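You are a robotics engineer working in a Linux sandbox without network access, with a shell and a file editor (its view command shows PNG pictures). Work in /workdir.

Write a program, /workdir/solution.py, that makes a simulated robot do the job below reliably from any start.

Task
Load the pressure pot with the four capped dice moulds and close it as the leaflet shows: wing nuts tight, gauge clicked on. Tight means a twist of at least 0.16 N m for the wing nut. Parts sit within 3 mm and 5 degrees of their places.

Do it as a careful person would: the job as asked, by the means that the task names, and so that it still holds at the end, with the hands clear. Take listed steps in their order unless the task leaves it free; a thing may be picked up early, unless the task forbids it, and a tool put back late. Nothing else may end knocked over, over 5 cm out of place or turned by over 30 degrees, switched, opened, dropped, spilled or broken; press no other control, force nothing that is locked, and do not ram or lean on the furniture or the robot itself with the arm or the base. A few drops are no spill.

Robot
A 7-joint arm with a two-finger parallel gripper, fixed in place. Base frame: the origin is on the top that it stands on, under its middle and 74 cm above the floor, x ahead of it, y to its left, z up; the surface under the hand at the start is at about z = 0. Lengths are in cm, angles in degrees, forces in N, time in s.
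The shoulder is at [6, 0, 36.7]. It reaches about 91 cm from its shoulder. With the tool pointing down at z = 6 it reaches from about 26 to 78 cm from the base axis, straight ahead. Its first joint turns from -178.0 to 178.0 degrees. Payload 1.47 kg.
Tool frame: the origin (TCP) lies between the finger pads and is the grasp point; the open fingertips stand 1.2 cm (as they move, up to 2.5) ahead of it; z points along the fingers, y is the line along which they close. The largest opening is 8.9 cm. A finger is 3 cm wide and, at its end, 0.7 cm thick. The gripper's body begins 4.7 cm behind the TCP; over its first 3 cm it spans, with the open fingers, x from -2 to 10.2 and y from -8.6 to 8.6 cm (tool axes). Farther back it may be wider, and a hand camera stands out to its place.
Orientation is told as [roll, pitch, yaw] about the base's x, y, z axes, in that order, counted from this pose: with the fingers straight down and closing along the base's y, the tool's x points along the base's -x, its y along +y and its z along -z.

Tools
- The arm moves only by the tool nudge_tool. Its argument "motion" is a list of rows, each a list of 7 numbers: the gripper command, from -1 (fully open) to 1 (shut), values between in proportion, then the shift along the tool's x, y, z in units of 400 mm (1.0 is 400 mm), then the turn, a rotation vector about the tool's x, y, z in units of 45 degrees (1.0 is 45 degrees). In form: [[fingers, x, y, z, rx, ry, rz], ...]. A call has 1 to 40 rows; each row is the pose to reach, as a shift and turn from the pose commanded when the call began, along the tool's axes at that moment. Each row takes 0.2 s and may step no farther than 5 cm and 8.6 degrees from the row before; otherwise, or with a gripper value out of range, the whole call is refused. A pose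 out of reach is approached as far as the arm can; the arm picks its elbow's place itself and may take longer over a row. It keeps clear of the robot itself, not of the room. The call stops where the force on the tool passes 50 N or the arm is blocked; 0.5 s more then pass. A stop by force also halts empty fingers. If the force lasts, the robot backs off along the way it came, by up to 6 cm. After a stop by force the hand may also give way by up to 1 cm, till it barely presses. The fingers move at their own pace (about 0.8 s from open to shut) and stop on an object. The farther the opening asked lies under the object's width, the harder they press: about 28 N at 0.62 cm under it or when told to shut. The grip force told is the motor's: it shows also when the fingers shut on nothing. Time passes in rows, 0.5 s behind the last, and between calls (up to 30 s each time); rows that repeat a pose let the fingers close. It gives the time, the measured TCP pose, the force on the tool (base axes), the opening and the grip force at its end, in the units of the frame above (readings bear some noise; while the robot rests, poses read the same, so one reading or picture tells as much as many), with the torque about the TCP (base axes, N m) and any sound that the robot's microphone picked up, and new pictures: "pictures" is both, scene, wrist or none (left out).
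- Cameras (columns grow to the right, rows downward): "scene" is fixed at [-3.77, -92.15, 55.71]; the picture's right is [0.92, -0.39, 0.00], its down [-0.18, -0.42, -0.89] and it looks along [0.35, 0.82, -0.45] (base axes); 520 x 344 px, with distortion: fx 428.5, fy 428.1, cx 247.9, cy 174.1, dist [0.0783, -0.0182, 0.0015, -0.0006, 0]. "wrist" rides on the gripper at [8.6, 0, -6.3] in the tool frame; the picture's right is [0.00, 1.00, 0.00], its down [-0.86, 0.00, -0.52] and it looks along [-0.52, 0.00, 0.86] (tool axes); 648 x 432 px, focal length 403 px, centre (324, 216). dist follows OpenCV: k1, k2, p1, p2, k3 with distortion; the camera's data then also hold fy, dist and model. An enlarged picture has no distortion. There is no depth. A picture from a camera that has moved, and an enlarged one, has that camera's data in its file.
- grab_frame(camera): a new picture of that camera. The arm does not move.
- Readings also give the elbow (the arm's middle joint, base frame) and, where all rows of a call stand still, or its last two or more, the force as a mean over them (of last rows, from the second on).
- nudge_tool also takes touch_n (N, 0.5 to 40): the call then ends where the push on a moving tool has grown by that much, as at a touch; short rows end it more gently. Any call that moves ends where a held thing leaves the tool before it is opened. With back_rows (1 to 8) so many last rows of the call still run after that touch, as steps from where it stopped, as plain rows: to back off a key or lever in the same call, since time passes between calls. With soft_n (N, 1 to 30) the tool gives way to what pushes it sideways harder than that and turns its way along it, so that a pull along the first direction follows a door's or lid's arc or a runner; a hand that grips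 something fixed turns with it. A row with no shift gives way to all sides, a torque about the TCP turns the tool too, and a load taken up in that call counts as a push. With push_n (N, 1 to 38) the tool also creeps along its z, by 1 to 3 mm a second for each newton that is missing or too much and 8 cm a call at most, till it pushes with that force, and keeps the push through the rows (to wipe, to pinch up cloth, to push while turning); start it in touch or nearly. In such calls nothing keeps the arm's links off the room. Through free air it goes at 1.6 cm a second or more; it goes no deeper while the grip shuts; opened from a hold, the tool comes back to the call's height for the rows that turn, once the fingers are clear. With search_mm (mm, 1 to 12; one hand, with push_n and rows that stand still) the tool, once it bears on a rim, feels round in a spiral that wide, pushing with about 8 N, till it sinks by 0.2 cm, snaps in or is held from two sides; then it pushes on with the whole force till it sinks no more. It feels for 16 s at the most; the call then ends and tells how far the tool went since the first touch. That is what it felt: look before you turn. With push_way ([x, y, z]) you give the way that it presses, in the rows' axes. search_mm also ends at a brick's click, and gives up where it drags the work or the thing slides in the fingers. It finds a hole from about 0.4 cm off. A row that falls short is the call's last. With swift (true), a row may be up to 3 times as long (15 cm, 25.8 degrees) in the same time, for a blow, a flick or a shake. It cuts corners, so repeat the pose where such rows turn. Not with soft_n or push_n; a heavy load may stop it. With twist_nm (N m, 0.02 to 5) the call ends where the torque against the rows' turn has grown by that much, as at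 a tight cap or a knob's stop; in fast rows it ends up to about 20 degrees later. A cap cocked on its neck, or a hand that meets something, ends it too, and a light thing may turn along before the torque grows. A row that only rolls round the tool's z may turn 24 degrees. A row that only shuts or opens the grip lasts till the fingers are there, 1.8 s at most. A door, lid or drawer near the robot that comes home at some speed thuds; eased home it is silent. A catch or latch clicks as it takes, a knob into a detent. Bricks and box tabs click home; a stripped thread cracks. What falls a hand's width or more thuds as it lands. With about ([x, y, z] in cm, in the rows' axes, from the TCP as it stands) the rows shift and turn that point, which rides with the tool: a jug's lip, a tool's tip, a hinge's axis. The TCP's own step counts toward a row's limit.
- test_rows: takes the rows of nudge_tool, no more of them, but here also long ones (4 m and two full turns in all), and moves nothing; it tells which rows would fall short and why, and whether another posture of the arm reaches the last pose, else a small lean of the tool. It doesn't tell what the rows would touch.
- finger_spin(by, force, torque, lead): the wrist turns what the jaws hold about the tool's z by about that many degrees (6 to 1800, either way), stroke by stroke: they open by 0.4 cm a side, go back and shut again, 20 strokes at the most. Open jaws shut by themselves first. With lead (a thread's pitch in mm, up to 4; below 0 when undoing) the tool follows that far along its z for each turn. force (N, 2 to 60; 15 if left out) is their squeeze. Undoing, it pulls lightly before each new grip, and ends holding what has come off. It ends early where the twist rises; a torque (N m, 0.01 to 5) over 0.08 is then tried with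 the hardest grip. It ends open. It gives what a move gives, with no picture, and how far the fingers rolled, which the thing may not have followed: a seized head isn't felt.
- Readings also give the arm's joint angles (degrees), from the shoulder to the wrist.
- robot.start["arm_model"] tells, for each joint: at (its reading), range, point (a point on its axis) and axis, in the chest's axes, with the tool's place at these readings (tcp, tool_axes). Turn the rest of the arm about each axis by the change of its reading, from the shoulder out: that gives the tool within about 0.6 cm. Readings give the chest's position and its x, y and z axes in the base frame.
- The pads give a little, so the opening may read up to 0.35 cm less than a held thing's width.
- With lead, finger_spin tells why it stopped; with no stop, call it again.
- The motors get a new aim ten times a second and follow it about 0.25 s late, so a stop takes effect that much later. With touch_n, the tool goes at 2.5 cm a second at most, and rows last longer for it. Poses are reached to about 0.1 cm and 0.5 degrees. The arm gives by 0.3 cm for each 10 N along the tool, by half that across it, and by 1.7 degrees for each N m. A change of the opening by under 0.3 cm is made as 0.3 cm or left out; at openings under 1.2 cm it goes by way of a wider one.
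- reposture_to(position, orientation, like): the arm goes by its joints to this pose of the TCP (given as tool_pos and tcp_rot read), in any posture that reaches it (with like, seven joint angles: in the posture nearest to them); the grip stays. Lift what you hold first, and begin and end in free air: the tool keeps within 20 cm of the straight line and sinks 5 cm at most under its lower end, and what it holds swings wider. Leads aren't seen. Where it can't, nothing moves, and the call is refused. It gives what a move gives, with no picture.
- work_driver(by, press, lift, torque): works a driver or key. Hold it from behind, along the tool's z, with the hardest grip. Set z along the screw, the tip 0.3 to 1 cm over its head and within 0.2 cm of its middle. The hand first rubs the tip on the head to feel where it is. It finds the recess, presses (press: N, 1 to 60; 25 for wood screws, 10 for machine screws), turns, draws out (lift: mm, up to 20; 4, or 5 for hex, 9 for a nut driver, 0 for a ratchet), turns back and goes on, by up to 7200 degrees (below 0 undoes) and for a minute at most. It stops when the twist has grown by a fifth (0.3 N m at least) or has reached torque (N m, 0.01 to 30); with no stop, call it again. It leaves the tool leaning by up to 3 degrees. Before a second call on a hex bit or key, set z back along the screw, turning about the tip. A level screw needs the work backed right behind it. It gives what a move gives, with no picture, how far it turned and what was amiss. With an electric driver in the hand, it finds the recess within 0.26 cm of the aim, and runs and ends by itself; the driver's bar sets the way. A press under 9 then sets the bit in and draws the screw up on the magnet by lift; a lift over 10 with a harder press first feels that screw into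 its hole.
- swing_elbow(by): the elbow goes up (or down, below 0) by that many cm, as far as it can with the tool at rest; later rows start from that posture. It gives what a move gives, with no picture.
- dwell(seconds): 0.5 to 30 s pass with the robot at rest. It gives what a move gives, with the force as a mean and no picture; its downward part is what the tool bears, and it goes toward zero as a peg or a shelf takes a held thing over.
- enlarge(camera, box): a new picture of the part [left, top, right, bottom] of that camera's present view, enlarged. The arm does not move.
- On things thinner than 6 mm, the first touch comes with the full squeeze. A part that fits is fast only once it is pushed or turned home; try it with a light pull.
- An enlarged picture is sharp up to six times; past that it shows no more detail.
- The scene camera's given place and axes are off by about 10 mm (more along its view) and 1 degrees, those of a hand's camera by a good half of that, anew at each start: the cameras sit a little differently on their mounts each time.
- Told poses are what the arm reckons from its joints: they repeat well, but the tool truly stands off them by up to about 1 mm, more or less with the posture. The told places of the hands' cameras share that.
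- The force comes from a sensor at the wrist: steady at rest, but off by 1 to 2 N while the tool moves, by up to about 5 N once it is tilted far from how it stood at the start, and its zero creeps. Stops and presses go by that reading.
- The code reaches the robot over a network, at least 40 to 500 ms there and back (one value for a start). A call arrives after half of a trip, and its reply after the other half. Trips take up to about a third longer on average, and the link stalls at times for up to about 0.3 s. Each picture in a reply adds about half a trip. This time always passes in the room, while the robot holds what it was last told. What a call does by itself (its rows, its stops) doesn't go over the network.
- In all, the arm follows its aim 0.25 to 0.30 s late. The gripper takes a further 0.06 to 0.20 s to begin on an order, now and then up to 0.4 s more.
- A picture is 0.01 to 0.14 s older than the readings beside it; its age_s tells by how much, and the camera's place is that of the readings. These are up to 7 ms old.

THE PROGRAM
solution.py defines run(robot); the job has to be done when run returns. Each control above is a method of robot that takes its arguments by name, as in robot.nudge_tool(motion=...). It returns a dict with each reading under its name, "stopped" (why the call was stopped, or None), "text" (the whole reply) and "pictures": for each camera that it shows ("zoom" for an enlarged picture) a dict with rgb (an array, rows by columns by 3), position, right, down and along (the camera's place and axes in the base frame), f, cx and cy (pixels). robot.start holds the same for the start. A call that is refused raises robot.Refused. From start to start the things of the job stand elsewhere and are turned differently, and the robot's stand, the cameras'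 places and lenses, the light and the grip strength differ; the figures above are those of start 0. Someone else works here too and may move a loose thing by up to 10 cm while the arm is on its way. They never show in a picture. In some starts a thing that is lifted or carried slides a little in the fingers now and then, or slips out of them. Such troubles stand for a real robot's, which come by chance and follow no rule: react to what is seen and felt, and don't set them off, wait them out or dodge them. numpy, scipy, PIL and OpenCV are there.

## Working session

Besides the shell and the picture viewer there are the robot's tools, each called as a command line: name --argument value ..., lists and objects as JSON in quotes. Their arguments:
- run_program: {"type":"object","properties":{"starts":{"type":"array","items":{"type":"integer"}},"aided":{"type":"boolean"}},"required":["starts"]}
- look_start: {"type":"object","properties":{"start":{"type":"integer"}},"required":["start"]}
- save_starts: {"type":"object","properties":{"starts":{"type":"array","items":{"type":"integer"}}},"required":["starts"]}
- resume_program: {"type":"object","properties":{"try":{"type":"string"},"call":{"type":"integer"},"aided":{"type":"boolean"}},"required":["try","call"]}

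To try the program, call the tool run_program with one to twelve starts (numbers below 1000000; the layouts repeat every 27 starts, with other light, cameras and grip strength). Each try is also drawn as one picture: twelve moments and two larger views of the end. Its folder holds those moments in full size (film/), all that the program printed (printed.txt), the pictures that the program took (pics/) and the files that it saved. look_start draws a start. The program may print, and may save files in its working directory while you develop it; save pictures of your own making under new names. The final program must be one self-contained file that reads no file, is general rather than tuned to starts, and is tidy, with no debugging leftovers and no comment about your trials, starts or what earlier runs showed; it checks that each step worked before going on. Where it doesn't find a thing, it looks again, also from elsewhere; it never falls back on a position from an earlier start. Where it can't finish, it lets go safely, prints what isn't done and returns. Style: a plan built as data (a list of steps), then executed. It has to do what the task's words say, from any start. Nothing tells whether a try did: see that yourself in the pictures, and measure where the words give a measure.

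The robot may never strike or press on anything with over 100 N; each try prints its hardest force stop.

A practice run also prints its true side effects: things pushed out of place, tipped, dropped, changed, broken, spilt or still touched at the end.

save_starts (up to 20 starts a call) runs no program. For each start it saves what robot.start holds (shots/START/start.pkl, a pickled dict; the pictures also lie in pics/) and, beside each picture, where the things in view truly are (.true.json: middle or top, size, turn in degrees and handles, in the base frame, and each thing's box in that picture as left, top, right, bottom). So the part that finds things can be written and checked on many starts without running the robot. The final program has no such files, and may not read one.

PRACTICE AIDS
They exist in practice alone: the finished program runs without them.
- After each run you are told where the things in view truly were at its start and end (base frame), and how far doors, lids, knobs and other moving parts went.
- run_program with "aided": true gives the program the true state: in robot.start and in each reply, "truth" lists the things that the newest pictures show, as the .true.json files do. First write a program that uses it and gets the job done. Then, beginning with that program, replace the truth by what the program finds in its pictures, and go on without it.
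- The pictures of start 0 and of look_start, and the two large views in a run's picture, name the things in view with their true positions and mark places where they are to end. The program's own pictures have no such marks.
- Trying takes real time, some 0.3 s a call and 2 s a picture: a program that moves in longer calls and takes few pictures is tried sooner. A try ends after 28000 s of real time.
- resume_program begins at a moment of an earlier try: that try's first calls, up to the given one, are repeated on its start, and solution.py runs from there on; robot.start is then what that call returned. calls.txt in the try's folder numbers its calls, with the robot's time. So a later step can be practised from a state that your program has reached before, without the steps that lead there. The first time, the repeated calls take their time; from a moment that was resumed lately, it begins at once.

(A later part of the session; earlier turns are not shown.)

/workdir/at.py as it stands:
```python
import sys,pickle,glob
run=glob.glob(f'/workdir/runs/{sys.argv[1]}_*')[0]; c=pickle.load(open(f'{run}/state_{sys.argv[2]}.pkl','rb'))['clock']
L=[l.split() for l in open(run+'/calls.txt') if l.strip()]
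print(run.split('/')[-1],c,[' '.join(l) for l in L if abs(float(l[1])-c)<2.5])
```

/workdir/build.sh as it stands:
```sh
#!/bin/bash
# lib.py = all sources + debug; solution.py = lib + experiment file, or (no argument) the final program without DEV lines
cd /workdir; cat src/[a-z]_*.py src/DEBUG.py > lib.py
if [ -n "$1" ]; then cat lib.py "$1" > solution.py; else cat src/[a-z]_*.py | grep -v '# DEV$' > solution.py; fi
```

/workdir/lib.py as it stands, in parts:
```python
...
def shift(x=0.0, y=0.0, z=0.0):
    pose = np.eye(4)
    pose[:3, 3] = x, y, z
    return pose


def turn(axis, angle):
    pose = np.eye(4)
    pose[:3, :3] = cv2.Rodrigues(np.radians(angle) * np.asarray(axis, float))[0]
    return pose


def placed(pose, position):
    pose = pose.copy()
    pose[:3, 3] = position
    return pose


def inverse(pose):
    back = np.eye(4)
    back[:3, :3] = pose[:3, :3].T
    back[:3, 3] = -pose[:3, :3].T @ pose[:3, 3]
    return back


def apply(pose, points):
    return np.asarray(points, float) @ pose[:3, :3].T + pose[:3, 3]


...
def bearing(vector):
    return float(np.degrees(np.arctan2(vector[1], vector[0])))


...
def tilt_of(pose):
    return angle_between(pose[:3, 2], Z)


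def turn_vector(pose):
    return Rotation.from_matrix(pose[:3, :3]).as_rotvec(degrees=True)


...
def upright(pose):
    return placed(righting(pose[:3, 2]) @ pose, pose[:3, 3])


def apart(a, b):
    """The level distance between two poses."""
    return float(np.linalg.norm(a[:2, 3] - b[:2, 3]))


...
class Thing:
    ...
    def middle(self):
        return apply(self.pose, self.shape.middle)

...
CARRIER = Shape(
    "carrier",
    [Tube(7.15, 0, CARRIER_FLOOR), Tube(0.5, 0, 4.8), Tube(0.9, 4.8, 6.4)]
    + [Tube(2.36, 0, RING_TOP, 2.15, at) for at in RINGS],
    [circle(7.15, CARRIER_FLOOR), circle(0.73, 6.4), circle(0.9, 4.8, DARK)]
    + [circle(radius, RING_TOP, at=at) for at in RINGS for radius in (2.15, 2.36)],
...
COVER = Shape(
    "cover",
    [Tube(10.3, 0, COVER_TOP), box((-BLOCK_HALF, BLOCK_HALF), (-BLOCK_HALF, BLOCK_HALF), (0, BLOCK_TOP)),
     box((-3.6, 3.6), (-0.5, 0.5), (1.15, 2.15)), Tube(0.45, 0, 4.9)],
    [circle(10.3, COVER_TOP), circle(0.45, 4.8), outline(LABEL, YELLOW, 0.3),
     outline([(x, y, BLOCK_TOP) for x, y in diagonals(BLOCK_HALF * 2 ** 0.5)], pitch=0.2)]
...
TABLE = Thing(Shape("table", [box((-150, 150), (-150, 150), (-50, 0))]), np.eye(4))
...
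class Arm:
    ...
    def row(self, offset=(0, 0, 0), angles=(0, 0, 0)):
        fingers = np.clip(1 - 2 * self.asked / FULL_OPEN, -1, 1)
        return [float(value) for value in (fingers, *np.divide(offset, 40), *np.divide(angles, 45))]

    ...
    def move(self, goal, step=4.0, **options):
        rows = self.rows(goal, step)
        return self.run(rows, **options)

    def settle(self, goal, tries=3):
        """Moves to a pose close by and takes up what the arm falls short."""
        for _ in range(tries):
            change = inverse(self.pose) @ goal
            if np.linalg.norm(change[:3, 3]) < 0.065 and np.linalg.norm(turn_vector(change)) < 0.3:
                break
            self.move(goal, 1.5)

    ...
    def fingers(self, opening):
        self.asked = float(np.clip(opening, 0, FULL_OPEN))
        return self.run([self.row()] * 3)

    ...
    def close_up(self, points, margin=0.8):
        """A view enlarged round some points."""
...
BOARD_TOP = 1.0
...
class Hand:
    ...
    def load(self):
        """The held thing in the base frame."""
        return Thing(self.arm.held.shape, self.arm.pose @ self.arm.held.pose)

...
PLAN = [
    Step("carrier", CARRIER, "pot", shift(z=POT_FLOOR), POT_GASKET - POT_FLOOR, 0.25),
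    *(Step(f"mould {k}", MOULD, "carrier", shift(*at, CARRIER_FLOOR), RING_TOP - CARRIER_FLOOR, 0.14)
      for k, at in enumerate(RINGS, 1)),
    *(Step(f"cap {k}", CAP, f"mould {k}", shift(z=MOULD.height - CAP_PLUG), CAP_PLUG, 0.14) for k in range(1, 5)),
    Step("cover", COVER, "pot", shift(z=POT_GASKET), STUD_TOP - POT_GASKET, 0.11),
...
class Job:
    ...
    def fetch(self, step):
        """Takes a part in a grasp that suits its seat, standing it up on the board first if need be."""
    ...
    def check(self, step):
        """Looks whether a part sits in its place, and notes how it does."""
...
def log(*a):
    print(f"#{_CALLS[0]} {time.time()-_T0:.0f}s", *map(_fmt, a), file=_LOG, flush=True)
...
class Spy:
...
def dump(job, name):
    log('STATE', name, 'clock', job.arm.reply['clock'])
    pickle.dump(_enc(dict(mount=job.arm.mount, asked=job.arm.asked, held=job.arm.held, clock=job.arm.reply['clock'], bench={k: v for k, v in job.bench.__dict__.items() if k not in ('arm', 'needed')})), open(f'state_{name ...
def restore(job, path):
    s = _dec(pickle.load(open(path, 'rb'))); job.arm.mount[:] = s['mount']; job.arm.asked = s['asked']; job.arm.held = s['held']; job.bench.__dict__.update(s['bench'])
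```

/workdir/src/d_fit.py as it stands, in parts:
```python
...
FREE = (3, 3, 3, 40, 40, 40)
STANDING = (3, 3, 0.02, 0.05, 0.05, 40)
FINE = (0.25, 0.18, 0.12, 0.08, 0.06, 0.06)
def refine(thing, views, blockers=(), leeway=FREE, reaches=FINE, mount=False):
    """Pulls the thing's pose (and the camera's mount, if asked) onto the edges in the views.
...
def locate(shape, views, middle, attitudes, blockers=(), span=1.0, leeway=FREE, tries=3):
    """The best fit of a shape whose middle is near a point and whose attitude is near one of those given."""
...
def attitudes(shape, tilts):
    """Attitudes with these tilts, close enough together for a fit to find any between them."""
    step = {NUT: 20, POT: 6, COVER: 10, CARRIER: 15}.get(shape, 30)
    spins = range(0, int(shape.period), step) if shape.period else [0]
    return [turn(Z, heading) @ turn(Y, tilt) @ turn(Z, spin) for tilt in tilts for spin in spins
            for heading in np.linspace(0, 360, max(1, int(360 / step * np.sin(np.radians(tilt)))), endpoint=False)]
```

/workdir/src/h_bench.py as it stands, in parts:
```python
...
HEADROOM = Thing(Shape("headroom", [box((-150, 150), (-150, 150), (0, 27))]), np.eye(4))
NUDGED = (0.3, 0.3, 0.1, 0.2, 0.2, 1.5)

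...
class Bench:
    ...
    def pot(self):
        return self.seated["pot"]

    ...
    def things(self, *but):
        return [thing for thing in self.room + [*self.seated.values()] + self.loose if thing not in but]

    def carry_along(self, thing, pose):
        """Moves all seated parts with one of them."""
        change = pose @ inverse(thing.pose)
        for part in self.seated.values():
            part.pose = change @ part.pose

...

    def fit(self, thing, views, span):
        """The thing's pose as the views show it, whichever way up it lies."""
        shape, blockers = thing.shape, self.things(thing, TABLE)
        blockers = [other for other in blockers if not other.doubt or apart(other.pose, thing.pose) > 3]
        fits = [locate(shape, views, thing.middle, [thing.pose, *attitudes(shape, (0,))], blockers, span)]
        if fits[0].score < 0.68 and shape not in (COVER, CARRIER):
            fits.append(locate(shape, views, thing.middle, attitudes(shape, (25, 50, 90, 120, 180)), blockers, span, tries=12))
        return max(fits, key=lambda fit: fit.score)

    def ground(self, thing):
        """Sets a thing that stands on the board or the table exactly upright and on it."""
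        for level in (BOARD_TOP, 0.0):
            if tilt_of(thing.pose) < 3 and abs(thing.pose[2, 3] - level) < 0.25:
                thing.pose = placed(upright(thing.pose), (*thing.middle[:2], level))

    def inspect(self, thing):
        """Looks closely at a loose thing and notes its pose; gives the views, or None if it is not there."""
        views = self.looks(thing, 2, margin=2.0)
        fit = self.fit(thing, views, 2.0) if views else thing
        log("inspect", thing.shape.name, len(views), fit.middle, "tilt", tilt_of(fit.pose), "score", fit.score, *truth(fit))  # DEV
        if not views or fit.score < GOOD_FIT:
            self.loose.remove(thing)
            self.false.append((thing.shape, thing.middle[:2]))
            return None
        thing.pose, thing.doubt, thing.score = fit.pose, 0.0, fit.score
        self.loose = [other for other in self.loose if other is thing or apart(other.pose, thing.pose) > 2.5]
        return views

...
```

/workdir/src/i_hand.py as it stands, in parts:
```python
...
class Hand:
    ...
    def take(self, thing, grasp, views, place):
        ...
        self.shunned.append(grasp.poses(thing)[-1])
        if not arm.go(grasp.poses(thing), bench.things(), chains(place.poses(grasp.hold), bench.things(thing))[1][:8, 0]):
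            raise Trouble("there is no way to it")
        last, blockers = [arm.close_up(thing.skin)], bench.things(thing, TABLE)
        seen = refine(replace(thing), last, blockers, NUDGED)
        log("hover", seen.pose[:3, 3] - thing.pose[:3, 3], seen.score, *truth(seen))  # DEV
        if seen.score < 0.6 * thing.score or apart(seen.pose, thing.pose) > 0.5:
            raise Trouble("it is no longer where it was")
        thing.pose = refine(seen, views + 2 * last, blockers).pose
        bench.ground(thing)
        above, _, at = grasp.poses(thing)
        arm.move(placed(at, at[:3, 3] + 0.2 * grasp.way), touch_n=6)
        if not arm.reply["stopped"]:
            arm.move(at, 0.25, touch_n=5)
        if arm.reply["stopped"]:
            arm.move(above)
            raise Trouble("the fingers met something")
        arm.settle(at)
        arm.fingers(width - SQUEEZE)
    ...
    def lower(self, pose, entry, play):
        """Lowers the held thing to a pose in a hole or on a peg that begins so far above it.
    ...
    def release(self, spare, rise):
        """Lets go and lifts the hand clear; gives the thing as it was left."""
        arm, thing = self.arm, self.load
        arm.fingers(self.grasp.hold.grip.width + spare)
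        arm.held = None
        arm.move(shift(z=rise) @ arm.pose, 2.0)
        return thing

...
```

```bash
cd /workdir; cut -c1-200 $(ls -d runs/* | tail -1)/log.txt
```

```text
#2 410s ===== cap 2
#9 418s inspect cap 2 [37.48 39.57 1.95] tilt 0.99 score 0.75 | err [-0.02 0.07 0.05] tilt 0 yawerr 0.00
#15 427s hover [-0.04 -0.10 0.08] 0.83 | err [-0.06 -0.03 0.13] tilt 0 yawerr -0.00
#20 433s grip 3.84 26.30 [0.30 -0.70 2.70] [-0.01 -0.07 0.02]
#21 433s gripped [-0.25 -0.02 0.09] [-0.06 -1.21 -0.00] 0.70 | err [-0.04 -0.06 -0.00] tilt 0 yawerr -0.00
#32 451s in hand [-0.07 -0.00 0.08] [-0.05 -0.23 -0.00] 0.68 | err [-0.03 -0.02 0.02] tilt 0 yawerr -0.00
#33 452s anchor [-0.01 -0.08 -0.05] 0.70 | err [-0.02 0.01 -0.09] tilt 0 yawerr -0.30
#33 452s base 0.71 | err [0.00 0.03 -0.04] tilt 0 yawerr -1.80
#37 462s down [0.00 0.00] [-0.01 -0.02 0.05] [0.80 0.00 1.50] [0.08, 0.15, 0.01] stopped in row 12:
#47 475s check cap 2 [-0.02 0.02 0.00] [0.31 -0.67 -0.01] 0.57 | err [0.02 -0.04 -0.04] tilt 0 yawerr -0.00
#47 475s STATE cap 2 clock 719.20
#47 475s ===== cap 3
#54 484s inspect cap 2 [41.06 2.62 1.92] tilt 0.44 score 0.84 | err [-0.04 0.02 0.02] tilt 0 yawerr 0.00
#62 497s hover [0.00 0.06 -0.00] 0.08 | err [-1.54 -8.13 0.02] tilt 0 yawerr -0.00
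#62 497s TROUBLE cap 3 it is no longer where it was
#70 510s inspect cap 2 [39.02 1.86 1.85] tilt 91.68 score 0.10 | err [-3.58 -8.94 -0.05] tilt 0 yawerr -0.00
#78 522s inspect cap 2 [33.68 46.92 0.96] tilt 0.45 score 0.66 | err [-0.02 0.02 0.06] tilt 0 yawerr -0.00
#83 528s hover [0.04 -0.01 0.06] 0.72 | err [0.02 0.01 0.12] tilt 0 yawerr 0.00
#87 533s grip 3.84 26.40 [0.70 -0.10 0.30] [0.01 -0.02 0.04]
#88 534s gripped [-0.25 -0.06 0.11] [-0.01 -1.73 0.00] 0.69 | err [-0.01 0.02 0.00] tilt 0 yawerr 0.00
#94 543s REFUSED reposture_to it found no way there; nothing moved
#101 555s in hand [-0.04 -0.02 0.00] [0.01 -0.19 0.00] 0.52 | err [-0.09 0.01 0.01] tilt 0 yawerr 0.00
#102 556s anchor [0.00 0.06 0.01] 0.70 | err [-0.02 0.07 -0.08] tilt 0 yawerr 0.02
#102 556s base 0.69 | err [-0.07 0.09 -0.03] tilt 0 yawerr 0.27
#106 564s down [0.00 0.00] [-0.04 -0.02 0.02] [1.00 -0.30 3.00] [0.07, 0.18, 0.03] stopped in row 12:
#115 576s check cap 3 [0.01 0.02 0.03] [1.23 0.37 0.03] 0.52 | err [0.03 -0.02 -0.00] tilt 0 yawerr -0.00
#115 576s STATE cap 3 clock 841.60
#115 576s ===== cap 4
#119 580s REFUSED reposture_to it found no way there; nothing moved
#152 622s pot [26.49 0.07 0.95] -90.08 0.68 mount [-0.37 0.24 0.50] [-0.07 -0.67 0.09]
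#158 650s survey [('cov', 43, -38, 0.76), ('cap', 43, 11, 0.75), ('gau', 34, -17, 0.67), ('win', 20, -43, 0.7), ('win', 25, -35, 0.56), ('win', 9, -14, 0.51), ('win', 8, -26, 0.5)]
#164 666s inspect cap 2 [42.47 10.80 1.89] tilt 0.46 score 0.69 | err [-0.13 0.00 -0.01] tilt 0 yawerr 0.00
#171 676s hover [0.04 -0.02 0.13] 0.82 | err [-0.09 -0.02 0.12] tilt 0 yawerr -0.00
#177 684s grip 3.84 21.00 [0.00 -0.30 2.50] [0.08 0.01 0.08]
#178 685s gripped [-0.23 -0.03 0.07] [-0.08 -1.23 0.00] 0.71 | err [-0.08 -0.02 0.00] tilt 0 yawerr -0.00
#187 696s in hand [-0.03 -0.06 -0.01] [-0.03 0.11 -0.00] 0.62 | err [0.03 0.09 -0.03] tilt 0 yawerr -0.00
#188 698s anchor [-0.05 -0.01 0.01] 0.64 | err [-0.07 0.05 -0.10] tilt 0 yawerr 0.10
#188 698s base 0.59 | err [-0.11 0.07 -0.06] tilt 0 yawerr -0.15
#192 707s down [0.00 0.00] [-0.01 0.01 0.37] [0.70 -0.90 0.50] [0.1, 0.09, 0.03] stopped in row 9: 
#196 714s down [0.00 -0.15] [0.07 -0.17 0.40] [0.60 -0.50 -0.30] [0.09, 0.11, 0.03] stopped in row 9: 
#199 719s down [0.10 0.10] [0.09 0.02 0.44] [0.50 -0.60 1.30] [0.06, 0.1, 0.03] stopped in row 8: 
#203 725s down [-0.15 0.00] [-0.17 -0.01 0.57] [0.60 -0.70 1.40] [0.08, 0.12, 0.03] stopped in row 7: 
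#207 731s down [-0.05 0.20] [-0.00 0.13 0.53] [0.50 -0.80 1.00] [0.09, 0.1, 0.03] stopped in row 7: 
#211 737s down [-0.10 -0.20] [-0.04 -0.21 0.42] [1.10 -0.10 0.30] [0.03, 0.13, 0.04] stopped in row 7: 
#214 743s down [0.20 0.05] [0.15 0.04 0.12] [0.80 -0.20 -0.40] [0.05, 0.14, 0.03] stopped in row 11:
#224 755s check cap 4 [0.01 0.15 0.12] [1.25 -1.72 0.01] 0.60 | err [0.02 -0.01 0.06] tilt 0 yawerr -0.00
#224 755s STATE cap 4 clock 1047.40
#224 755s ===== cover
#232 765s inspect cover 2 [42.77 -37.81 3.48] tilt 0.61 score 0.67 | err [-0.03 0.09 -0.02] tilt 0 yawerr 0.51
#237 769s hover [0.05 0.07 -0.03] 0.69 | err [0.02 0.15 -0.05] tilt 0 yawerr 0.37
#241 774s grip 2.80 23.90 [-1.00 -0.40 0.90] [-0.05 -0.03 0.06]
#242 775s gripped [-0.01 -0.02 -0.07] [-0.09 0.24 0.05] 0.61 | err [-0.02 0.13 -0.05] tilt 0 yawerr 0.40
#247 783s REFUSED reposture_to it found no way there; nothing moved
#249 786s REFUSED reposture_to it found no way there; nothing moved
#254 793s in hand [0.04 -0.06 0.08] [0.12 -0.14 -0.04] 0.59 | err [-0.07 -0.08 -0.02] tilt 0 yawerr 0.10
#258 806s down [0.00 0.00] [0.01 -0.01 0.09] [1.50 -1.10 -6.00] [0.0, 0.05, -0.02] stopped in row 27:
#268 821s check cover [-0.15 0.01 -0.05] [-0.25 -0.14 -0.29] 0.78 | err [-0.06 0.11 -0.13] tilt 0 yawerr -0.19
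#268 821s STATE cover clock 1127.20
```

```bash
cd /workdir && python at.py 016 cover; tail -3 runs/016_start0/calls.txt; cat > x1.py <<'E'

def run(robot):
    job = Job(Spy(robot)); arm, hand, bench = job.arm, job.hand, job.bench
    restore(job, '/workdir/runs/016_start0/state_cover.pkl')
    step = PLAN[10]
    place = job.fetch(step)
    pose = job.aim(step, place)
    goal = pose @ inverse(arm.held.pose)
    def rep(tag): log(tag, (arm.pose - goal)[:3, 3], 'yaw', bearing(arm.pose[:3, 0]), arm.force, arm.reply['torque'], arm.opening, (arm.reply['stopped'] or '')[:90])
    arm.move(shift(z=step.entry + 0.9) @ goal, touch_n=6)
    arm.close_up(hand.load.skin, 2)
    for hop in ((0.4, 0), (0.2, 0), (-0.2, 0), (0, 0.2), (0, -0.2), (0, 0)):
        aim = shift(*hop) @ goal
        arm.move(shift(z=step.entry + 0.35) @ aim, 0.3); arm.settle(shift(z=step.entry + 0.35) @ aim)
        arm.move(shift(z=-0.3) @ aim, 0.1, touch_n=4); rep(f'down {hop}')
        if hop != (0, 0): arm.move(shift(z=0.4) @ arm.pose)
    arm.close_up(hand.load.skin, 2)
    arm.run([arm.row()] * 6, push_n=5); rep('push')
    for k in range(3):
        arm.run([arm.row(angles=(0, 0, 15 * j)) for j in range(1, 13)], push_n=5, twist_nm=0.2); rep('turn')
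        log(arm.reply['text'].replace('\n', ' | ')[:900]) if k == 0 else 0
        arm.close_up(hand.load.skin, 2)
        arm.fingers(5.0); rep('open')
        arm.run([arm.row(angles=(0, 0, -22.5 * j)) for j in range(1, 9)]); rep('back')
        arm.fingers(0); rep('shut')
    dump(job, 'nut')
E
./build.sh x1.py
```

```text
016_start0 1127.2 ['617 1125.6 s reposture_to', '618 1127.2 s dwell', '619 1127.6 s grab_frame']
617 1125.6 s reposture_to
618 1127.2 s dwell
619 1127.6 s grab_frame
```

View /workdir/runs/016_start0/film.png

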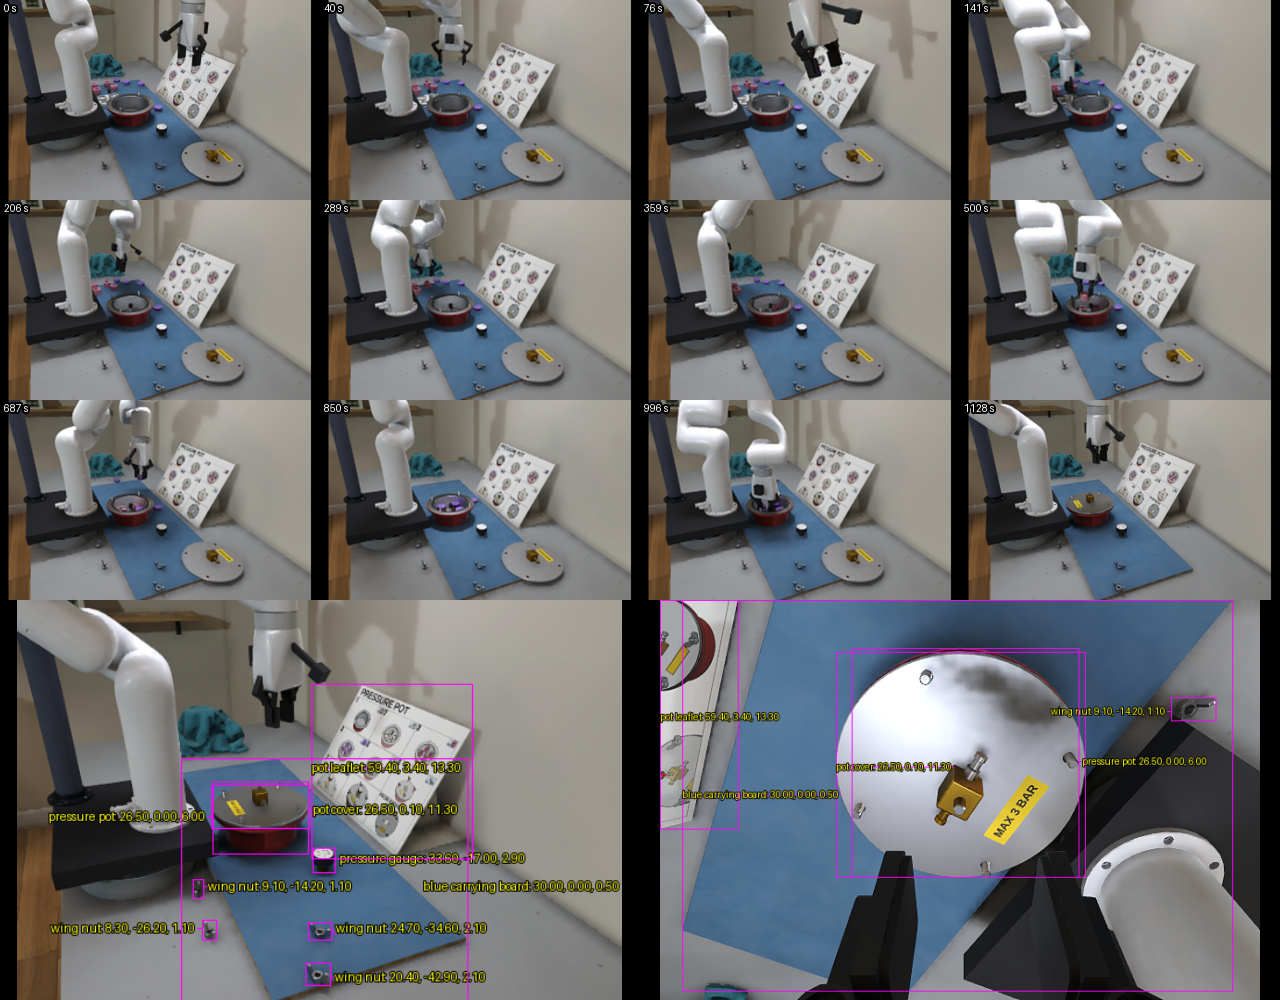

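resume_program --try "016_start0" --call 619 --aided true

```text
start 0: the program ran to its end; ended at 1323 s after 111 calls; force stops 0; side effects: pot nut3 is still touched; picture: runs/017_start0/film.png
truly, at the start (base frame, cm): mould carrier middle [22.5, 21.0, 4.2], turned -90.0 degrees; dice mould middle [18.5, 39.5, 2.5], turned 90.0 degrees; mould cap middle [37.5, 39.5, 1.9], turned 90.0 degrees; dice mould middle [18.5, 32.1, 2.5], turned 90.0 degrees; mould cap middle [33.7, 46.9, 0.9], turned 66.0 degrees; dice mould middle [26.0, 39.5, 2.5], turned 90.0 degrees; mould cap middle [44.7, 34.1, 1.9], turned -40.0 degrees; dice mould middle [28.2, 33.4, 2.5], turned 135.0 degrees; mould cap middle [41.1, 2.6, 1.9], turned -138.0 degrees; pot cover middle [42.8, -37.9, 3.5], turned 91.0 degrees; wing nut middle [9.1, -14.2, 1.1], turned 66.0 degrees; wing nut middle [24.7, -34.6, 2.1], turned -49.0 degrees; wing nut middle [8.3, -26.2, 1.1], turned 103.0 degrees; wing nut middle [20.4, -42.9, 2.1], turned -58.0 degrees; pressure gauge middle [33.6, -17.0, 2.9], turned 106.0 degrees; pressure pot middle [26.5, 0.0, 6.0], turned -90.0 degrees
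truly, at the end (base frame, cm): pot cover middle [26.5, 0.1, 11.3], turned -91.0 degrees; wing nut middle [9.1, -14.2, 1.1], turned 66.0 degrees; wing nut middle [24.7, -34.6, 2.1], turned -49.0 degrees; wing nut middle [8.3, -26.2, 1.1], turned 103.0 degrees; wing nut middle [32.8, -6.5, 11.2], turned -25.0 degrees; pressure gauge middle [33.6, -17.0, 2.9], turned 106.0 degrees; pressure pot middle [26.5, 0.0, 6.0], turned -91.0 degrees; blue carrying board middle [30.0, 0.0, 0.5], turned -90.0 degrees; pot leaflet middle [59.4, 3.4, 13.3], turned -89.0 degrees
```

```bash
cd /workdir; cut -c1-900 $(ls -d runs/* | tail -1)/log.txt
```

```text
#11 314s inspect wing nut 2 [20.47 -42.89 1.88] tilt 5.67 score 0.50 | err [0.07 0.01 -0.22] tilt 0 yawerr 0.79
#11 315s REGRASP 4.00 180.00 0.00
#17 325s hover [-0.24 0.03 0.03] 0.60 | err [-0.17 0.04 -0.19] tilt 0 yawerr -1.66
#20 330s grip 4.00 28.00 [0.80 -0.40 0.40] [0.01 -0.00 -0.01]
#21 331s gripped [-0.01 -0.11 -0.06] [0.01 1.72 -0.01] 0.72 | err [-0.09 -0.02 0.00] tilt 0 yawerr -0.20
#29 344s in hand [-0.01 0.05 0.09] [0.04 -0.74 -0.02] 0.72 | err [0.00 0.03 0.00] tilt 1 yawerr 0.00
#40 362s inspect wing nut 2 [20.88 -40.41 2.01] tilt 1.05 score 0.61 | err [-0.02 -0.01 -0.09] tilt 0 yawerr -0.17
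#46 372s hover [0.04 0.14 0.02] 0.70 | err [0.02 0.13 -0.07] tilt 0 yawerr 0.28
#49 376s grip 1.68 19.70 [0.60 -0.60 -0.10] [-0.01 -0.04 -0.03]
#50 377s gripped [-0.05 -0.05 -0.08] [-0.02 2.39 -0.12] 0.75 | err [-0.05 0.02 0.00] tilt 0 yawerr -0.10
#55 384s SHORT row 8 (row 8: the arm would meet the robot's body; short by 0.0 cm and 4.0 degrees; another posture of the arm reaches the last pose)
#58 389s REFUSED reposture_to it found no way there; nothing moved
#59 391s REFUSED reposture_to it found no way there; nothing moved
#67 402s in hand [-0.02 -0.00 0.00] [0.02 -0.20 -0.08] 0.75 | err [-0.02 -0.01 0.00] tilt 0 yawerr 0.00
#68 404s anchor [0.08 -0.07 0.06] 0.60 | err [0.02 0.04 -0.01] tilt 0 yawerr -0.86
#68 404s base 0.44 | err [0.04 0.08 -0.03] tilt 0 yawerr -0.44
#72 411s down (0.4, 0) [0.44 0.02 1.45] yaw -45.40 [1.00 -0.10 0.40] [0.04, 0.14, 0.03] 1.68 stopped in row 6: the force on the tool changed by as much as was asked; the commanded pos
#76 417s down (0.2, 0) [0.24 -0.00 1.47] yaw -45.40 [1.00 -0.70 0.30] [0.11, 0.15, 0.03] 1.68 stopped in row 6: the force on the tool changed by as much as was asked; the commanded pos
#79 424s down (-0.2, 0) [-0.14 0.07 0.73] yaw -45.30 [2.50 0.10 -2.00] [0.1, 0.07, 0.05] 1.68 stopped in row 13: the force on the tool changed by as much as was asked; the commanded po
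#82 429s down (0, 0.2) [-0.02 0.16 1.53] yaw -45.40 [0.30 -0.10 0.50] [0.04, 0.1, 0.03] 1.68 stopped in row 5: the force on the tool changed by as much as was asked; the commanded pos
#88 436s down (0, -0.2) [0.02 -0.20 1.53] yaw -45.40 [0.80 -1.00 0.30] [0.15, 0.11, 0.04] 1.68 stopped in row 5: the force on the tool changed by as much as was asked; the commanded pos
#94 444s down (0, 0) [0.02 -0.05 1.51] yaw -45.60 [0.70 -0.20 0.30] [0.05, 0.1, 0.03] 1.68 stopped in row 5: the force on the tool changed by as much as was asked; the commanded pos
#96 448s push [0.04 -0.07 1.47] yaw -45.70 [0.50 -0.50 6.00] [0.05, 0.13, 0.03] 1.68 
#97 454s turn [-0.18 -0.05 0.80] yaw 134.30 [-1.80 -2.10 -2.30] [-0.03, 0.18, 0.01] 1.68 
#97 454s clock: 1292.6 | tool_pos: [32.79, -6.5, 13.16] | tcp_rot: [0.1, 0.0, -45.7] | contact_force: [-1.8, -2.1, -2.3] | torque: [-0.03, 0.18, 0.01] | gripper_width: 1.68 | grip_force: 20.3 | joint angles: [94.2, 61.4, -94.1, 161.3, 76.4, 64.4, 160.6] | elbow: [9.4, 25.9, 51.1] | joints allow a turn about the tool's z of: [10.0, -360.0] | chest position: [0.01, 0.0, 36.69] | chest axes: [[1.0, 0.0, 0.0], [0.0, 1.0, 0.0], [0.0, 0.0, 1.0]]
#99 458s open [-0.02 -0.02 0.87] yaw 134.80 [0.70 -0.50 0.30] [0.08, 0.13, 0.03] 5.00 
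#100 459s back [-0.02 -0.09 0.87] yaw -45.30 [0.50 -0.40 0.60] [0.06, 0.09, 0.02] 5.00 
#101 461s shut [-0.11 -0.18 0.84] yaw -45.70 [-0.80 -2.50 0.50] [0.06, 0.18, 0.01] 1.68 
#102 466s turn [-0.32 0.06 0.78] yaw 134.80 [-6.80 4.50 6.80] [0.18, 0.28, 0.06] 1.68 
#104 470s open [-0.32 0.05 0.77] yaw 134.80 [0.50 -0.60 0.10] [0.1, 0.1, 0.03] 5.00 
#105 471s back [-0.07 -0.09 0.75] yaw -45.20 [0.90 -0.40 -0.10] [0.07, 0.15, 0.03] 5.00 
#106 473s shut [-0.07 -0.15 0.74] yaw -45.60 [-0.50 -3.70 0.40] [0.04, 0.17, 0.04] 1.68 
#107 478s turn [-0.18 -0.09 0.69] yaw 134.80 [-2.90 -1.50 4.20] [0.1, 0.25, 0.07] 1.60 
#109 482s open [-0.18 -0.09 0.69] yaw 134.80 [0.70 -0.50 0.50] [0.08, 0.12, 0.03] 5.00 
#110 484s back [0.00 -0.06 0.61] yaw -45.30 [1.00 -0.40 0.20] [0.07, 0.16, 0.03] 5.00 
#111 486s shut [-0.11 -0.15 0.59] yaw -45.20 [-0.50 -2.80 -0.10] [0.03, 0.16, 0.05] 1.60 
#111 486s STATE nut clock 1322.50
```

```bash
cd /workdir && python - <<'E'
def sub(f,a,b,c=1):
    s=open(f).read(); assert a in s,(f,a); open(f,'w').write(s.replace(a,b) if c==0 else s.replace(a,b,c))
s=open('src/h_bench.py').read()
i=s.index('    def fit(self'); j=s.index('    def inspect')
s=s[:i]+'''    def fit(self, thing, views, span):
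        """The thing's pose as the views show it: standing on the board or the table, or any other way."""
        shape, blockers = thing.shape, self.things(thing, TABLE)
        blockers = [other for other in blockers if not other.doubt or apart(other.pose, thing.pose) > 3]
        fits = [locate(shape, views, thing.middle, [thing.pose, *attitudes(shape, (0,))], blockers, span)]
        stood = [locate(shape, views, (*fits[0].middle[:2], level + shape.height / 2), attitudes(shape, (0,)), blockers,
                        span / 2, STANDING) for level in (BOARD_TOP, 0.0) if abs(fits[0].pose[2, 3] - level) < 0.7]
        if max(fit.score for fit in fits + stood) < 0.66 and shape not in (COVER, CARRIER):
            fits.append(locate(shape, views, thing.middle, attitudes(shape, (25, 50, 90, 120, 180)), blockers, span, tries=12))
        log("  fits", [round(float(f.score), 2) for f in fits], [round(float(f.score), 2) for f in stood], [round(tilt_of(f.pose)) for f in fits])  # DEV
        return max(fits + stood, key=lambda fit: fit.score + 0.08 * (fit in stood))

'''+s[j:]
s=s.replace('NUDGED = (0.3, 0.3, 0.1, 0.2, 0.2, 1.5)','NUDGED = (0.3, 0.3, 0.005, 0.01, 0.01, 1.5)')
open('src/h_bench.py','w').write(s)
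sub('src/d_fit.py','STANDING = (3, 3, 0.02, 0.05, 0.05, 40)','STANDING = (3, 3, 0.005, 0.01, 0.01, 40)')
sub('src/i_hand.py','''        thing.pose = refine(seen, views + 2 * last, blockers).pose
        bench.ground(thing)
''','''        thing.pose = refine(seen, views + 2 * last, blockers, STANDING if tilt_of(thing.pose) < 0.2 else FREE).pose
''')
E
cat > x1.py <<'E'

def run(robot):
    job = Job(Spy(robot)); arm, hand, bench = job.arm, job.hand, job.bench
    restore(job, '/workdir/runs/016_start0/state_cover.pkl')
    bench.carry_along(bench.pot, placed(upright(bench.pot.pose), (*bench.pot.pose[:2, 3], 1.0)))
    step = PLAN[10]
    place = job.fetch(step)
    pose = job.aim(step, place)
    goal = pose @ inverse(arm.held.pose)
    def rep(tag): log(tag, (arm.pose - goal)[:3, 3], 'yaw', bearing(arm.pose[:3, 0]), 'tilt', 180 - tilt_of(arm.pose), arm.force, arm.reply['torque'], arm.opening, (arm.reply['stopped'] or '')[:90])
    arm.close_up(apply(pose, [(0, 0, 0), (0, 0, 1.5)]), 1.5)
    hand.lower(shift(z=0.75) @ pose, 0.73, 0.14)
    start = arm.pose
    for k in range(18):
        opts = dict(push_n=5) if k < 2 else {}
        if k % 2: opts['soft_n'] = 1.5
        arm.run([arm.row((0, 0, 0.065 * j / 8 * (k >= 2)), (0, 0, 22.5 * j)) for j in range(1, 9)], twist_nm=0.12, **opts); rep(f'turn {opts}')
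        if arm.reply['stopped']: break
        arm.fingers(5.0); rep('  open')
        back = placed(start, arm.pose[:3, 3] * (1, 1, 0) + (0, 0, max(start[2, 3] - 0.065 * (k + 1), goal[2, 3] + 0.05)))
        change = inverse(arm.pose) @ back
        ang = turn_vector(change @ turn(Z, 180))
        arm.run([arm.row(change[:3, 3] * j / 8, (0, 0, (ang[2] - 180) / 8 * j)) for j in range(1, 9)])
        arm.fingers(0); rep('  shut')
    for k in range(14):
        arm.run([arm.row(angles=(0, 0, 2 * j)) for j in (1, 2, 3)]); rep('creep')
        if abs(arm.reply['torque'][2]) > 0.45: break
    arm.close_up(hand.load.skin, 2)
    thing = hand.release(3.0, 5); bench.seated[step.name] = thing; rep('released')
    job.check(step)
    step = PLAN[14]
    place = job.fetch(step)
    pose = job.aim(step, place)
    goal = pose @ inverse(arm.held.pose)
    for hop in ((0.5, 0), (0.25, 0), (-0.25, 0), (0, 0.25), (0, -0.25), (0, 0)):
        aim = shift(*hop) @ goal
        arm.move(shift(z=step.entry + 0.5) @ aim, 0.5, touch_n=5); arm.settle(shift(z=step.entry + 0.5) @ aim)
        arm.move(shift(z=-0.3) @ aim, 0.1, touch_n=4); rep(f'down {hop}')
        if hop != (0, 0): arm.move(shift(z=0.4) @ arm.pose)
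    arm.close_up(hand.load.skin, 2)
    for f in (8, 14, 20, 27):
        arm.run([arm.row()] * 10, push_n=f); rep(f'push {f}')
    log(arm.reply['text'].replace('\\n', ' | '))
    arm.move(shift(z=1.3) @ arm.pose, 0.1, touch_n=33); rep('pull')
    arm.close_up(hand.load.skin, 2)
E
./build.sh x1.py
```

```text
(no output)
```

resume_program --try "016_start0" --call 619 --aided true

```text
start 0: the program ran to its end; ended at 1461 s after 177 calls; force stops 0; side effects: pot gauge is still touched; picture: runs/018_start0/film.png
truly, at the start (base frame, cm): mould carrier middle [22.5, 21.0, 4.2], turned -90.0 degrees; dice mould middle [18.5, 39.5, 2.5], turned 90.0 degrees; mould cap middle [37.5, 39.5, 1.9], turned 90.0 degrees; dice mould middle [18.5, 32.1, 2.5], turned 90.0 degrees; mould cap middle [33.7, 46.9, 0.9], turned 66.0 degrees; dice mould middle [26.0, 39.5, 2.5], turned 90.0 degrees; mould cap middle [44.7, 34.1, 1.9], turned -40.0 degrees; dice mould middle [28.2, 33.4, 2.5], turned 135.0 degrees; mould cap middle [41.1, 2.6, 1.9], turned -138.0 degrees; pot cover middle [42.8, -37.9, 3.5], turned 91.0 degrees; wing nut middle [9.1, -14.2, 1.1], turned 66.0 degrees; wing nut middle [24.7, -34.6, 2.1], turned -49.0 degrees; wing nut middle [8.3, -26.2, 1.1], turned 103.0 degrees; wing nut middle [20.4, -42.9, 2.1], turned -58.0 degrees; pressure gauge middle [33.6, -17.0, 2.9], turned 106.0 degrees; pressure pot middle [26.5, 0.0, 6.0], turned -90.0 degrees
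truly, at the end (base frame, cm): pot cover middle [26.5, 0.1, 11.3], turned -90.0 degrees; wing nut middle [9.1, -14.2, 1.1], turned 66.0 degrees; wing nut middle [24.7, -34.6, 2.1], turned -49.0 degrees; wing nut middle [8.3, -26.2, 1.1], turned 103.0 degrees; wing nut middle [32.9, -6.4, 10.5], turned -173.0 degrees; pressure gauge middle [26.5, 0.1, 14.3], turned 13.0 degrees; pressure pot middle [26.5, 0.0, 6.0], turned -90.0 degrees; blue carrying board middle [30.0, 0.0, 0.5], turned -90.0 degrees; pot leaflet middle [59.4, 3.4, 13.3], turned -89.0 degrees
```

```bash
cd /workdir; cut -c1-200 $(ls -d runs/* | tail -1)/log.txt
```

```text
#11 16s   fits [0.59, 0.5] [0.57] [2, 11]
#11 16s inspect wing nut 2 [20.40 -42.88 2.10] tilt 0.00 score 0.57 | err [-0.00 0.02 0.00] tilt 0 yawerr -0.43
#18 27s hover [-0.02 -0.03 0.00] 0.69 | err [-0.02 -0.02 0.00] tilt 0 yawerr 0.47
#24 33s grip 1.68 18.40 [1.00 -0.40 0.20] [0.03 0.06 0.05]
#25 34s gripped [-0.04 -0.08 -0.06] [-0.04 2.46 0.17] 0.73 | err [-0.07 -0.04 0.00] tilt 0 yawerr 0.60
#34 49s in hand [0.00 -0.01 -0.01] [-0.07 0.17 0.11] 0.79 | err [-0.05 0.05 -0.05] tilt 0 yawerr 1.10
#35 50s anchor [-0.04 0.04 -0.00] 0.78 | err [-0.09 0.16 -0.03] tilt 0 yawerr 0.02
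#35 50s base 0.46 | err [-0.15 0.13 -0.05] tilt 0 yawerr 0.28
#40 61s down [0.00 0.00] [-0.02 0.00 0.01] [0.60 -0.40 1.60] [0.08, 0.19, 0.03] stopped in row 13:
#41 69s turn {'push_n': 5} [-0.00 -0.04 0.70] yaw -74.80 tilt 0.42 [-2.00 -4.10 4.20] [-0.03, 0.21, 0.06] 1.68 
#42 71s   open [-0.00 -0.04 0.69] yaw -74.90 tilt 0.42 [0.90 -0.30 0.00] [0.06, 0.16, 0.03] 5.00 
#44 75s   shut [-0.02 0.01 0.55] yaw 105.20 tilt 0.22 [0.00 -0.40 1.30] [0.06, 0.14, 0.04] 1.68 
#45 80s turn {'push_n': 5, 'soft_n': 1.5} [-0.01 -0.02 0.47] yaw -75.00 tilt 0.41 [0.00 -1.00 5.20] [0.08, 0.19, 0.06] 1.68 
#46 82s   open [-0.01 -0.02 0.47] yaw -75.20 tilt 0.30 [0.80 -0.40 0.30] [0.08, 0.14, 0.03] 5.00 
#48 86s   shut [-0.05 0.02 0.46] yaw 105.20 tilt 0.36 [3.00 0.80 1.00] [0.09, 0.05, 0.04] 1.68 
#49 91s turn {} [-0.02 -0.06 0.40] yaw -74.30 tilt 0.60 [4.70 -2.80 0.20] [0.05, -0.01, 0.06] 1.68 
#50 94s   open [-0.01 -0.06 0.40] yaw -74.30 tilt 0.60 [0.90 -0.50 0.20] [0.09, 0.16, 0.02] 5.00 
#52 97s   shut [-0.03 0.03 0.61] yaw 104.80 tilt 0.36 [3.50 0.90 0.70] [0.1, 0.08, 0.04] 1.68 
#53 102s turn {'soft_n': 1.5} [-0.01 -0.07 0.53] yaw -75.70 tilt 0.73 [0.20 -4.30 0.50] [0.02, 0.24, 0.07] 1.68 
#54 104s   open [0.03 0.01 0.52] yaw -75.20 tilt 0.41 [0.90 -0.90 0.20] [0.15, 0.16, 0.03] 5.00 
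#56 107s   shut [-0.03 -0.04 0.46] yaw 105.00 tilt 0.20 [-0.60 -1.00 0.30] [0.05, 0.19, 0.04] 1.68 
#57 113s turn {} [-0.03 -0.03 0.42] yaw -75.30 tilt 0.28 [-2.20 0.50 0.80] [0.12, 0.09, 0.0] 1.68 
#58 115s   open [0.02 -0.04 0.43] yaw -75.30 tilt 0.28 [0.90 -0.10 0.30] [0.03, 0.15, 0.03] 5.00 
#60 118s   shut [-0.02 0.00 0.40] yaw 105.20 tilt 0.61 [-0.40 -1.00 0.30] [0.03, 0.19, 0.02] 1.68 
#61 123s turn {'soft_n': 1.5} [-0.03 -0.02 0.34] yaw -74.70 tilt 0.22 [-0.40 -0.70 0.70] [0.1, 0.16, 0.03] 1.68 
#62 125s   open [-0.04 -0.01 0.34] yaw -74.60 tilt 0.64 [0.70 -0.40 0.30] [0.06, 0.12, 0.03] 5.00 
#64 129s   shut [-0.04 -0.01 0.33] yaw 104.80 tilt 0.50 [-0.30 -1.00 0.10] [0.08, 0.17, 0.02] 1.68 
#65 134s turn {} [-0.05 -0.04 0.27] yaw -75.30 tilt 0.58 [0.10 -0.60 0.50] [0.13, 0.13, 0.06] 1.68 
#66 136s   open [-0.05 -0.04 0.27] yaw -75.30 tilt 0.50 [0.60 -0.50 0.50] [0.1, 0.11, 0.03] 5.00 
#68 139s   shut [-0.05 -0.06 0.28] yaw 105.20 tilt 0.58 [-1.30 -1.00 0.50] [0.05, 0.14, 0.02] 1.68 
#69 144s turn {'soft_n': 1.5} [-0.07 -0.06 0.22] yaw -74.90 tilt 0.71 [0.50 0.10 0.40] [0.05, 0.15, 0.02] 1.68 
#70 146s   open [-0.04 -0.06 0.22] yaw -74.90 tilt 1.12 [0.50 -0.20 0.20] [0.04, 0.1, 0.03] 5.00 
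#72 149s   shut [-0.06 -0.06 0.25] yaw 105.00 tilt 0.73 [0.00 -0.60 0.70] [0.07, 0.17, 0.03] 1.68 
#73 154s turn {} [-0.05 -0.03 0.19] yaw -75.30 tilt 0.85 [1.00 -0.20 0.20] [0.08, 0.18, 0.03] 1.68 
#74 156s   open [-0.05 -0.03 0.19] yaw -75.20 tilt 0.85 [0.60 -0.60 0.20] [0.1, 0.12, 0.03] 5.00 
#76 160s   shut [-0.04 -0.06 0.17] yaw 105.20 tilt 0.71 [0.50 -0.40 0.70] [0.08, 0.11, 0.0] 1.68 
#77 165s turn {'soft_n': 1.5} [-0.09 0.00 0.13] yaw -75.00 tilt 0.99 [0.30 0.50 0.70] [-0.07, 0.18, 0.04] 1.60 
#78 167s   open [-0.09 -0.01 0.13] yaw -75.00 tilt 1.14 [0.60 -0.40 0.40] [0.06, 0.12, 0.03] 5.00 
#80 172s   shut [-0.10 0.02 0.09] yaw 105.30 tilt 1.12 [-1.00 -1.00 0.80] [0.07, 0.19, 0.03] 1.60 
#81 177s turn {} [-0.05 -0.06 0.02] yaw -74.90 tilt 0.85 [0.20 -0.20 0.90] [-0.05, 0.25, 0.06] 1.60 
#82 179s   open [-0.01 0.02 0.03] yaw -74.90 tilt 1.02 [0.50 -0.60 0.00] [0.1, 0.1, 0.03] 5.00 
#84 184s   shut [-0.07 -0.01 0.04] yaw 105.20 tilt 0.94 [-1.60 -1.60 0.40] [0.04, 0.16, 0.0] 1.60 
#85 191s turn {'soft_n': 1.5} [-0.03 -0.06 0.01] yaw -75.00 tilt 0.32 [-0.60 -3.60 0.60] [-0.12, 0.26, 0.06] 1.60 
#86 193s   open [-0.00 0.05 0.00] yaw -75.00 tilt 0.41 [0.70 -0.50 -0.20] [0.08, 0.13, 0.03] 5.00 
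#88 197s   shut [-0.07 0.06 0.06] yaw 105.20 tilt 0.45 [0.30 -0.40 0.50] [0.02, 0.15, 0.04] 1.60 
#89 201s STOPPED nudge_tool stopped in row 6: the torque grew by the amount asked; the commanded pose is now the measured one
#89 201s turn {} [0.01 -0.05 0.01] yaw 7.60 tilt 0.73 [0.80 -1.30 -0.30] [0.0, 0.08, 0.0] 1.68 stopped in row 6: the torque grew by the amount asked; the commanded pose is now the measu
#90 204s creep [0.02 -0.05 0.00] yaw 1.70 tilt 0.73 [0.60 -0.30 0.50] [0.1, 0.12, 0.06] 1.68 
#91 207s creep [0.04 -0.06 0.00] yaw -4.50 tilt 0.73 [0.50 -0.80 0.80] [0.12, 0.09, -0.02] 1.60 
#92 209s creep [0.02 -0.05 0.00] yaw -9.40 tilt 0.73 [0.90 -0.50 0.60] [0.03, 0.16, 0.42] 1.60 
#93 212s creep [0.02 -0.06 0.00] yaw -15.40 tilt 0.73 [1.10 -2.60 0.20] [0.06, 0.2, 0.52] 1.64 
#96 218s released [-0.02 -0.05 5.03] yaw -16.20 tilt 0.82 [0.70 -0.50 0.00] [0.08, 0.13, 0.02] 4.72 
#105 227s check wing nut 1 [-0.04 0.12 -0.14] [0.57 1.41 78.09] 0.32 | err [0.08 0.11 -0.12] tilt 0 yawerr -18.61
#111 234s REFUSED reposture_to it found no way there; nothing moved
#112 234s REFUSED reposture_to it found no way there; nothing moved
#116 238s   fits [0.72] [0.7] [1]
#116 238s inspect gauge 2 [33.57 -17.00 2.90] tilt 0.00 score 0.70 | err [-0.03 0.00 -0.00] tilt 0 yawerr -0.00
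#123 246s hover [0.07 -0.03 -0.00] 0.82 | err [0.04 -0.03 -0.00] tilt 0 yawerr -0.00
#127 251s grip 4.36 27.20 [-0.50 0.00 3.20] [0.02 0.00 0.04]
#128 252s gripped [-0.03 -0.09 -0.03] [-0.14 0.43 0.00] 0.72 | err [0.03 -0.03 -0.00] tilt 0 yawerr -0.00
#132 260s REFUSED reposture_to it found no way there; nothing moved
#139 270s in hand [-0.01 0.01 0.00] [-0.07 0.07 0.00] 0.72 | err [0.04 0.01 0.01] tilt 0 yawerr -0.00
#140 271s anchor [0.12 -0.06 -0.00] 0.58 | err [0.03 0.10 -0.03] tilt 0 yawerr 0.15
#143 278s down (0.5, 0) [0.45 0.00 1.28] yaw 90.10 tilt 0.36 [1.20 -0.20 0.20] [0.1, 0.18, 0.01] 4.36 stopped in row 8: the force on the tool changed by as much as was asked; the commanded pos
#147 284s down (0.25, 0) [0.25 0.00 1.28] yaw 90.20 tilt 0.22 [0.20 -0.20 0.30] [0.11, 0.11, 0.01] 4.36 stopped in row 9: the force on the tool changed by as much as was asked; the commanded pos
#153 292s down (-0.25, 0) [-0.13 -0.04 1.16] yaw 90.20 tilt 0.42 [1.30 -1.20 0.60] [0.1, 0.08, 0.01] 4.36 stopped in row 10: the force on the tool changed by as much as was asked; the commanded po
#159 300s down (0, 0.25) [0.05 0.27 1.30] yaw 90.20 tilt 0.42 [0.60 -0.50 0.60] [0.09, 0.11, 0.02] 4.36 stopped in row 8: the force on the tool changed by as much as was asked; the commanded pos
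#165 308s down (0, -0.25) [0.02 -0.28 1.27] yaw 90.20 tilt 0.14 [0.60 -0.70 -0.60] [0.12, 0.12, 0.01] 4.36 stopped in row 9: the force on the tool changed by as much as was asked; the commanded pos
#170 315s down (0, 0) [-0.03 -0.05 1.14] yaw 90.20 tilt 0.14 [0.50 -0.80 -0.10] [0.06, 0.14, 0.02] 4.36 stopped in row 9: the force on the tool changed by as much as was asked; the commanded pos
#172 322s push 8 [-0.02 -0.08 0.09] yaw 90.20 tilt 0.22 [-0.60 -1.20 6.50] [0.09, 0.16, 0.02] 4.36 
#173 327s push 14 [-0.01 -0.09 0.08] yaw 90.20 tilt 0.22 [-1.90 -1.30 12.50] [0.1, 0.19, 0.02] 4.36 
#174 333s SOUND heard: snap
#174 333s push 20 [-0.04 -0.10 -0.02] yaw 90.30 tilt 0.22 [-3.90 -4.30 18.40] [0.1, 0.29, 0.1] 4.36 
#175 337s push 27 [-0.02 -0.10 -0.75] yaw 90.40 tilt 0.20 [-3.80 -1.50 21.30] [0.08, 0.26, 0.11] 4.32 
#175 337s clock: 1455.9
tool_pos: [26.52, 0.09, 16.1]
tcp_rot: [0.2, 0.0, -89.6]
contact_force: [-3.8, -1.5, 21.3]
mean force: [-4.48, -1.76, 21.79]
torque: [0.08, 0.26, 0.11]
gripper_width: 4.32
grip_force: 26.0
joint angles: [79.6, 60.1, -103.0, 162.1, -111.7, -65.5, 8.3]
elbow: [15.49, 23.51, 52.3]
joints allow a turn about the tool's z of: [170.0, -260.0]
chest position: [0.0, 0.0, 36.69]
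chest axes: [[1.0, 0.0, 0.0002], [0.0, 1.0, 0.0], [-0.0002, 0.0, 1.0]]
#176 343s pull [-0.03 -0.09 -0.75] yaw 90.30 tilt 0.22 [4.60 -1.40 -19.00] [0.12, 0.13, 0.09] 4.32 
```

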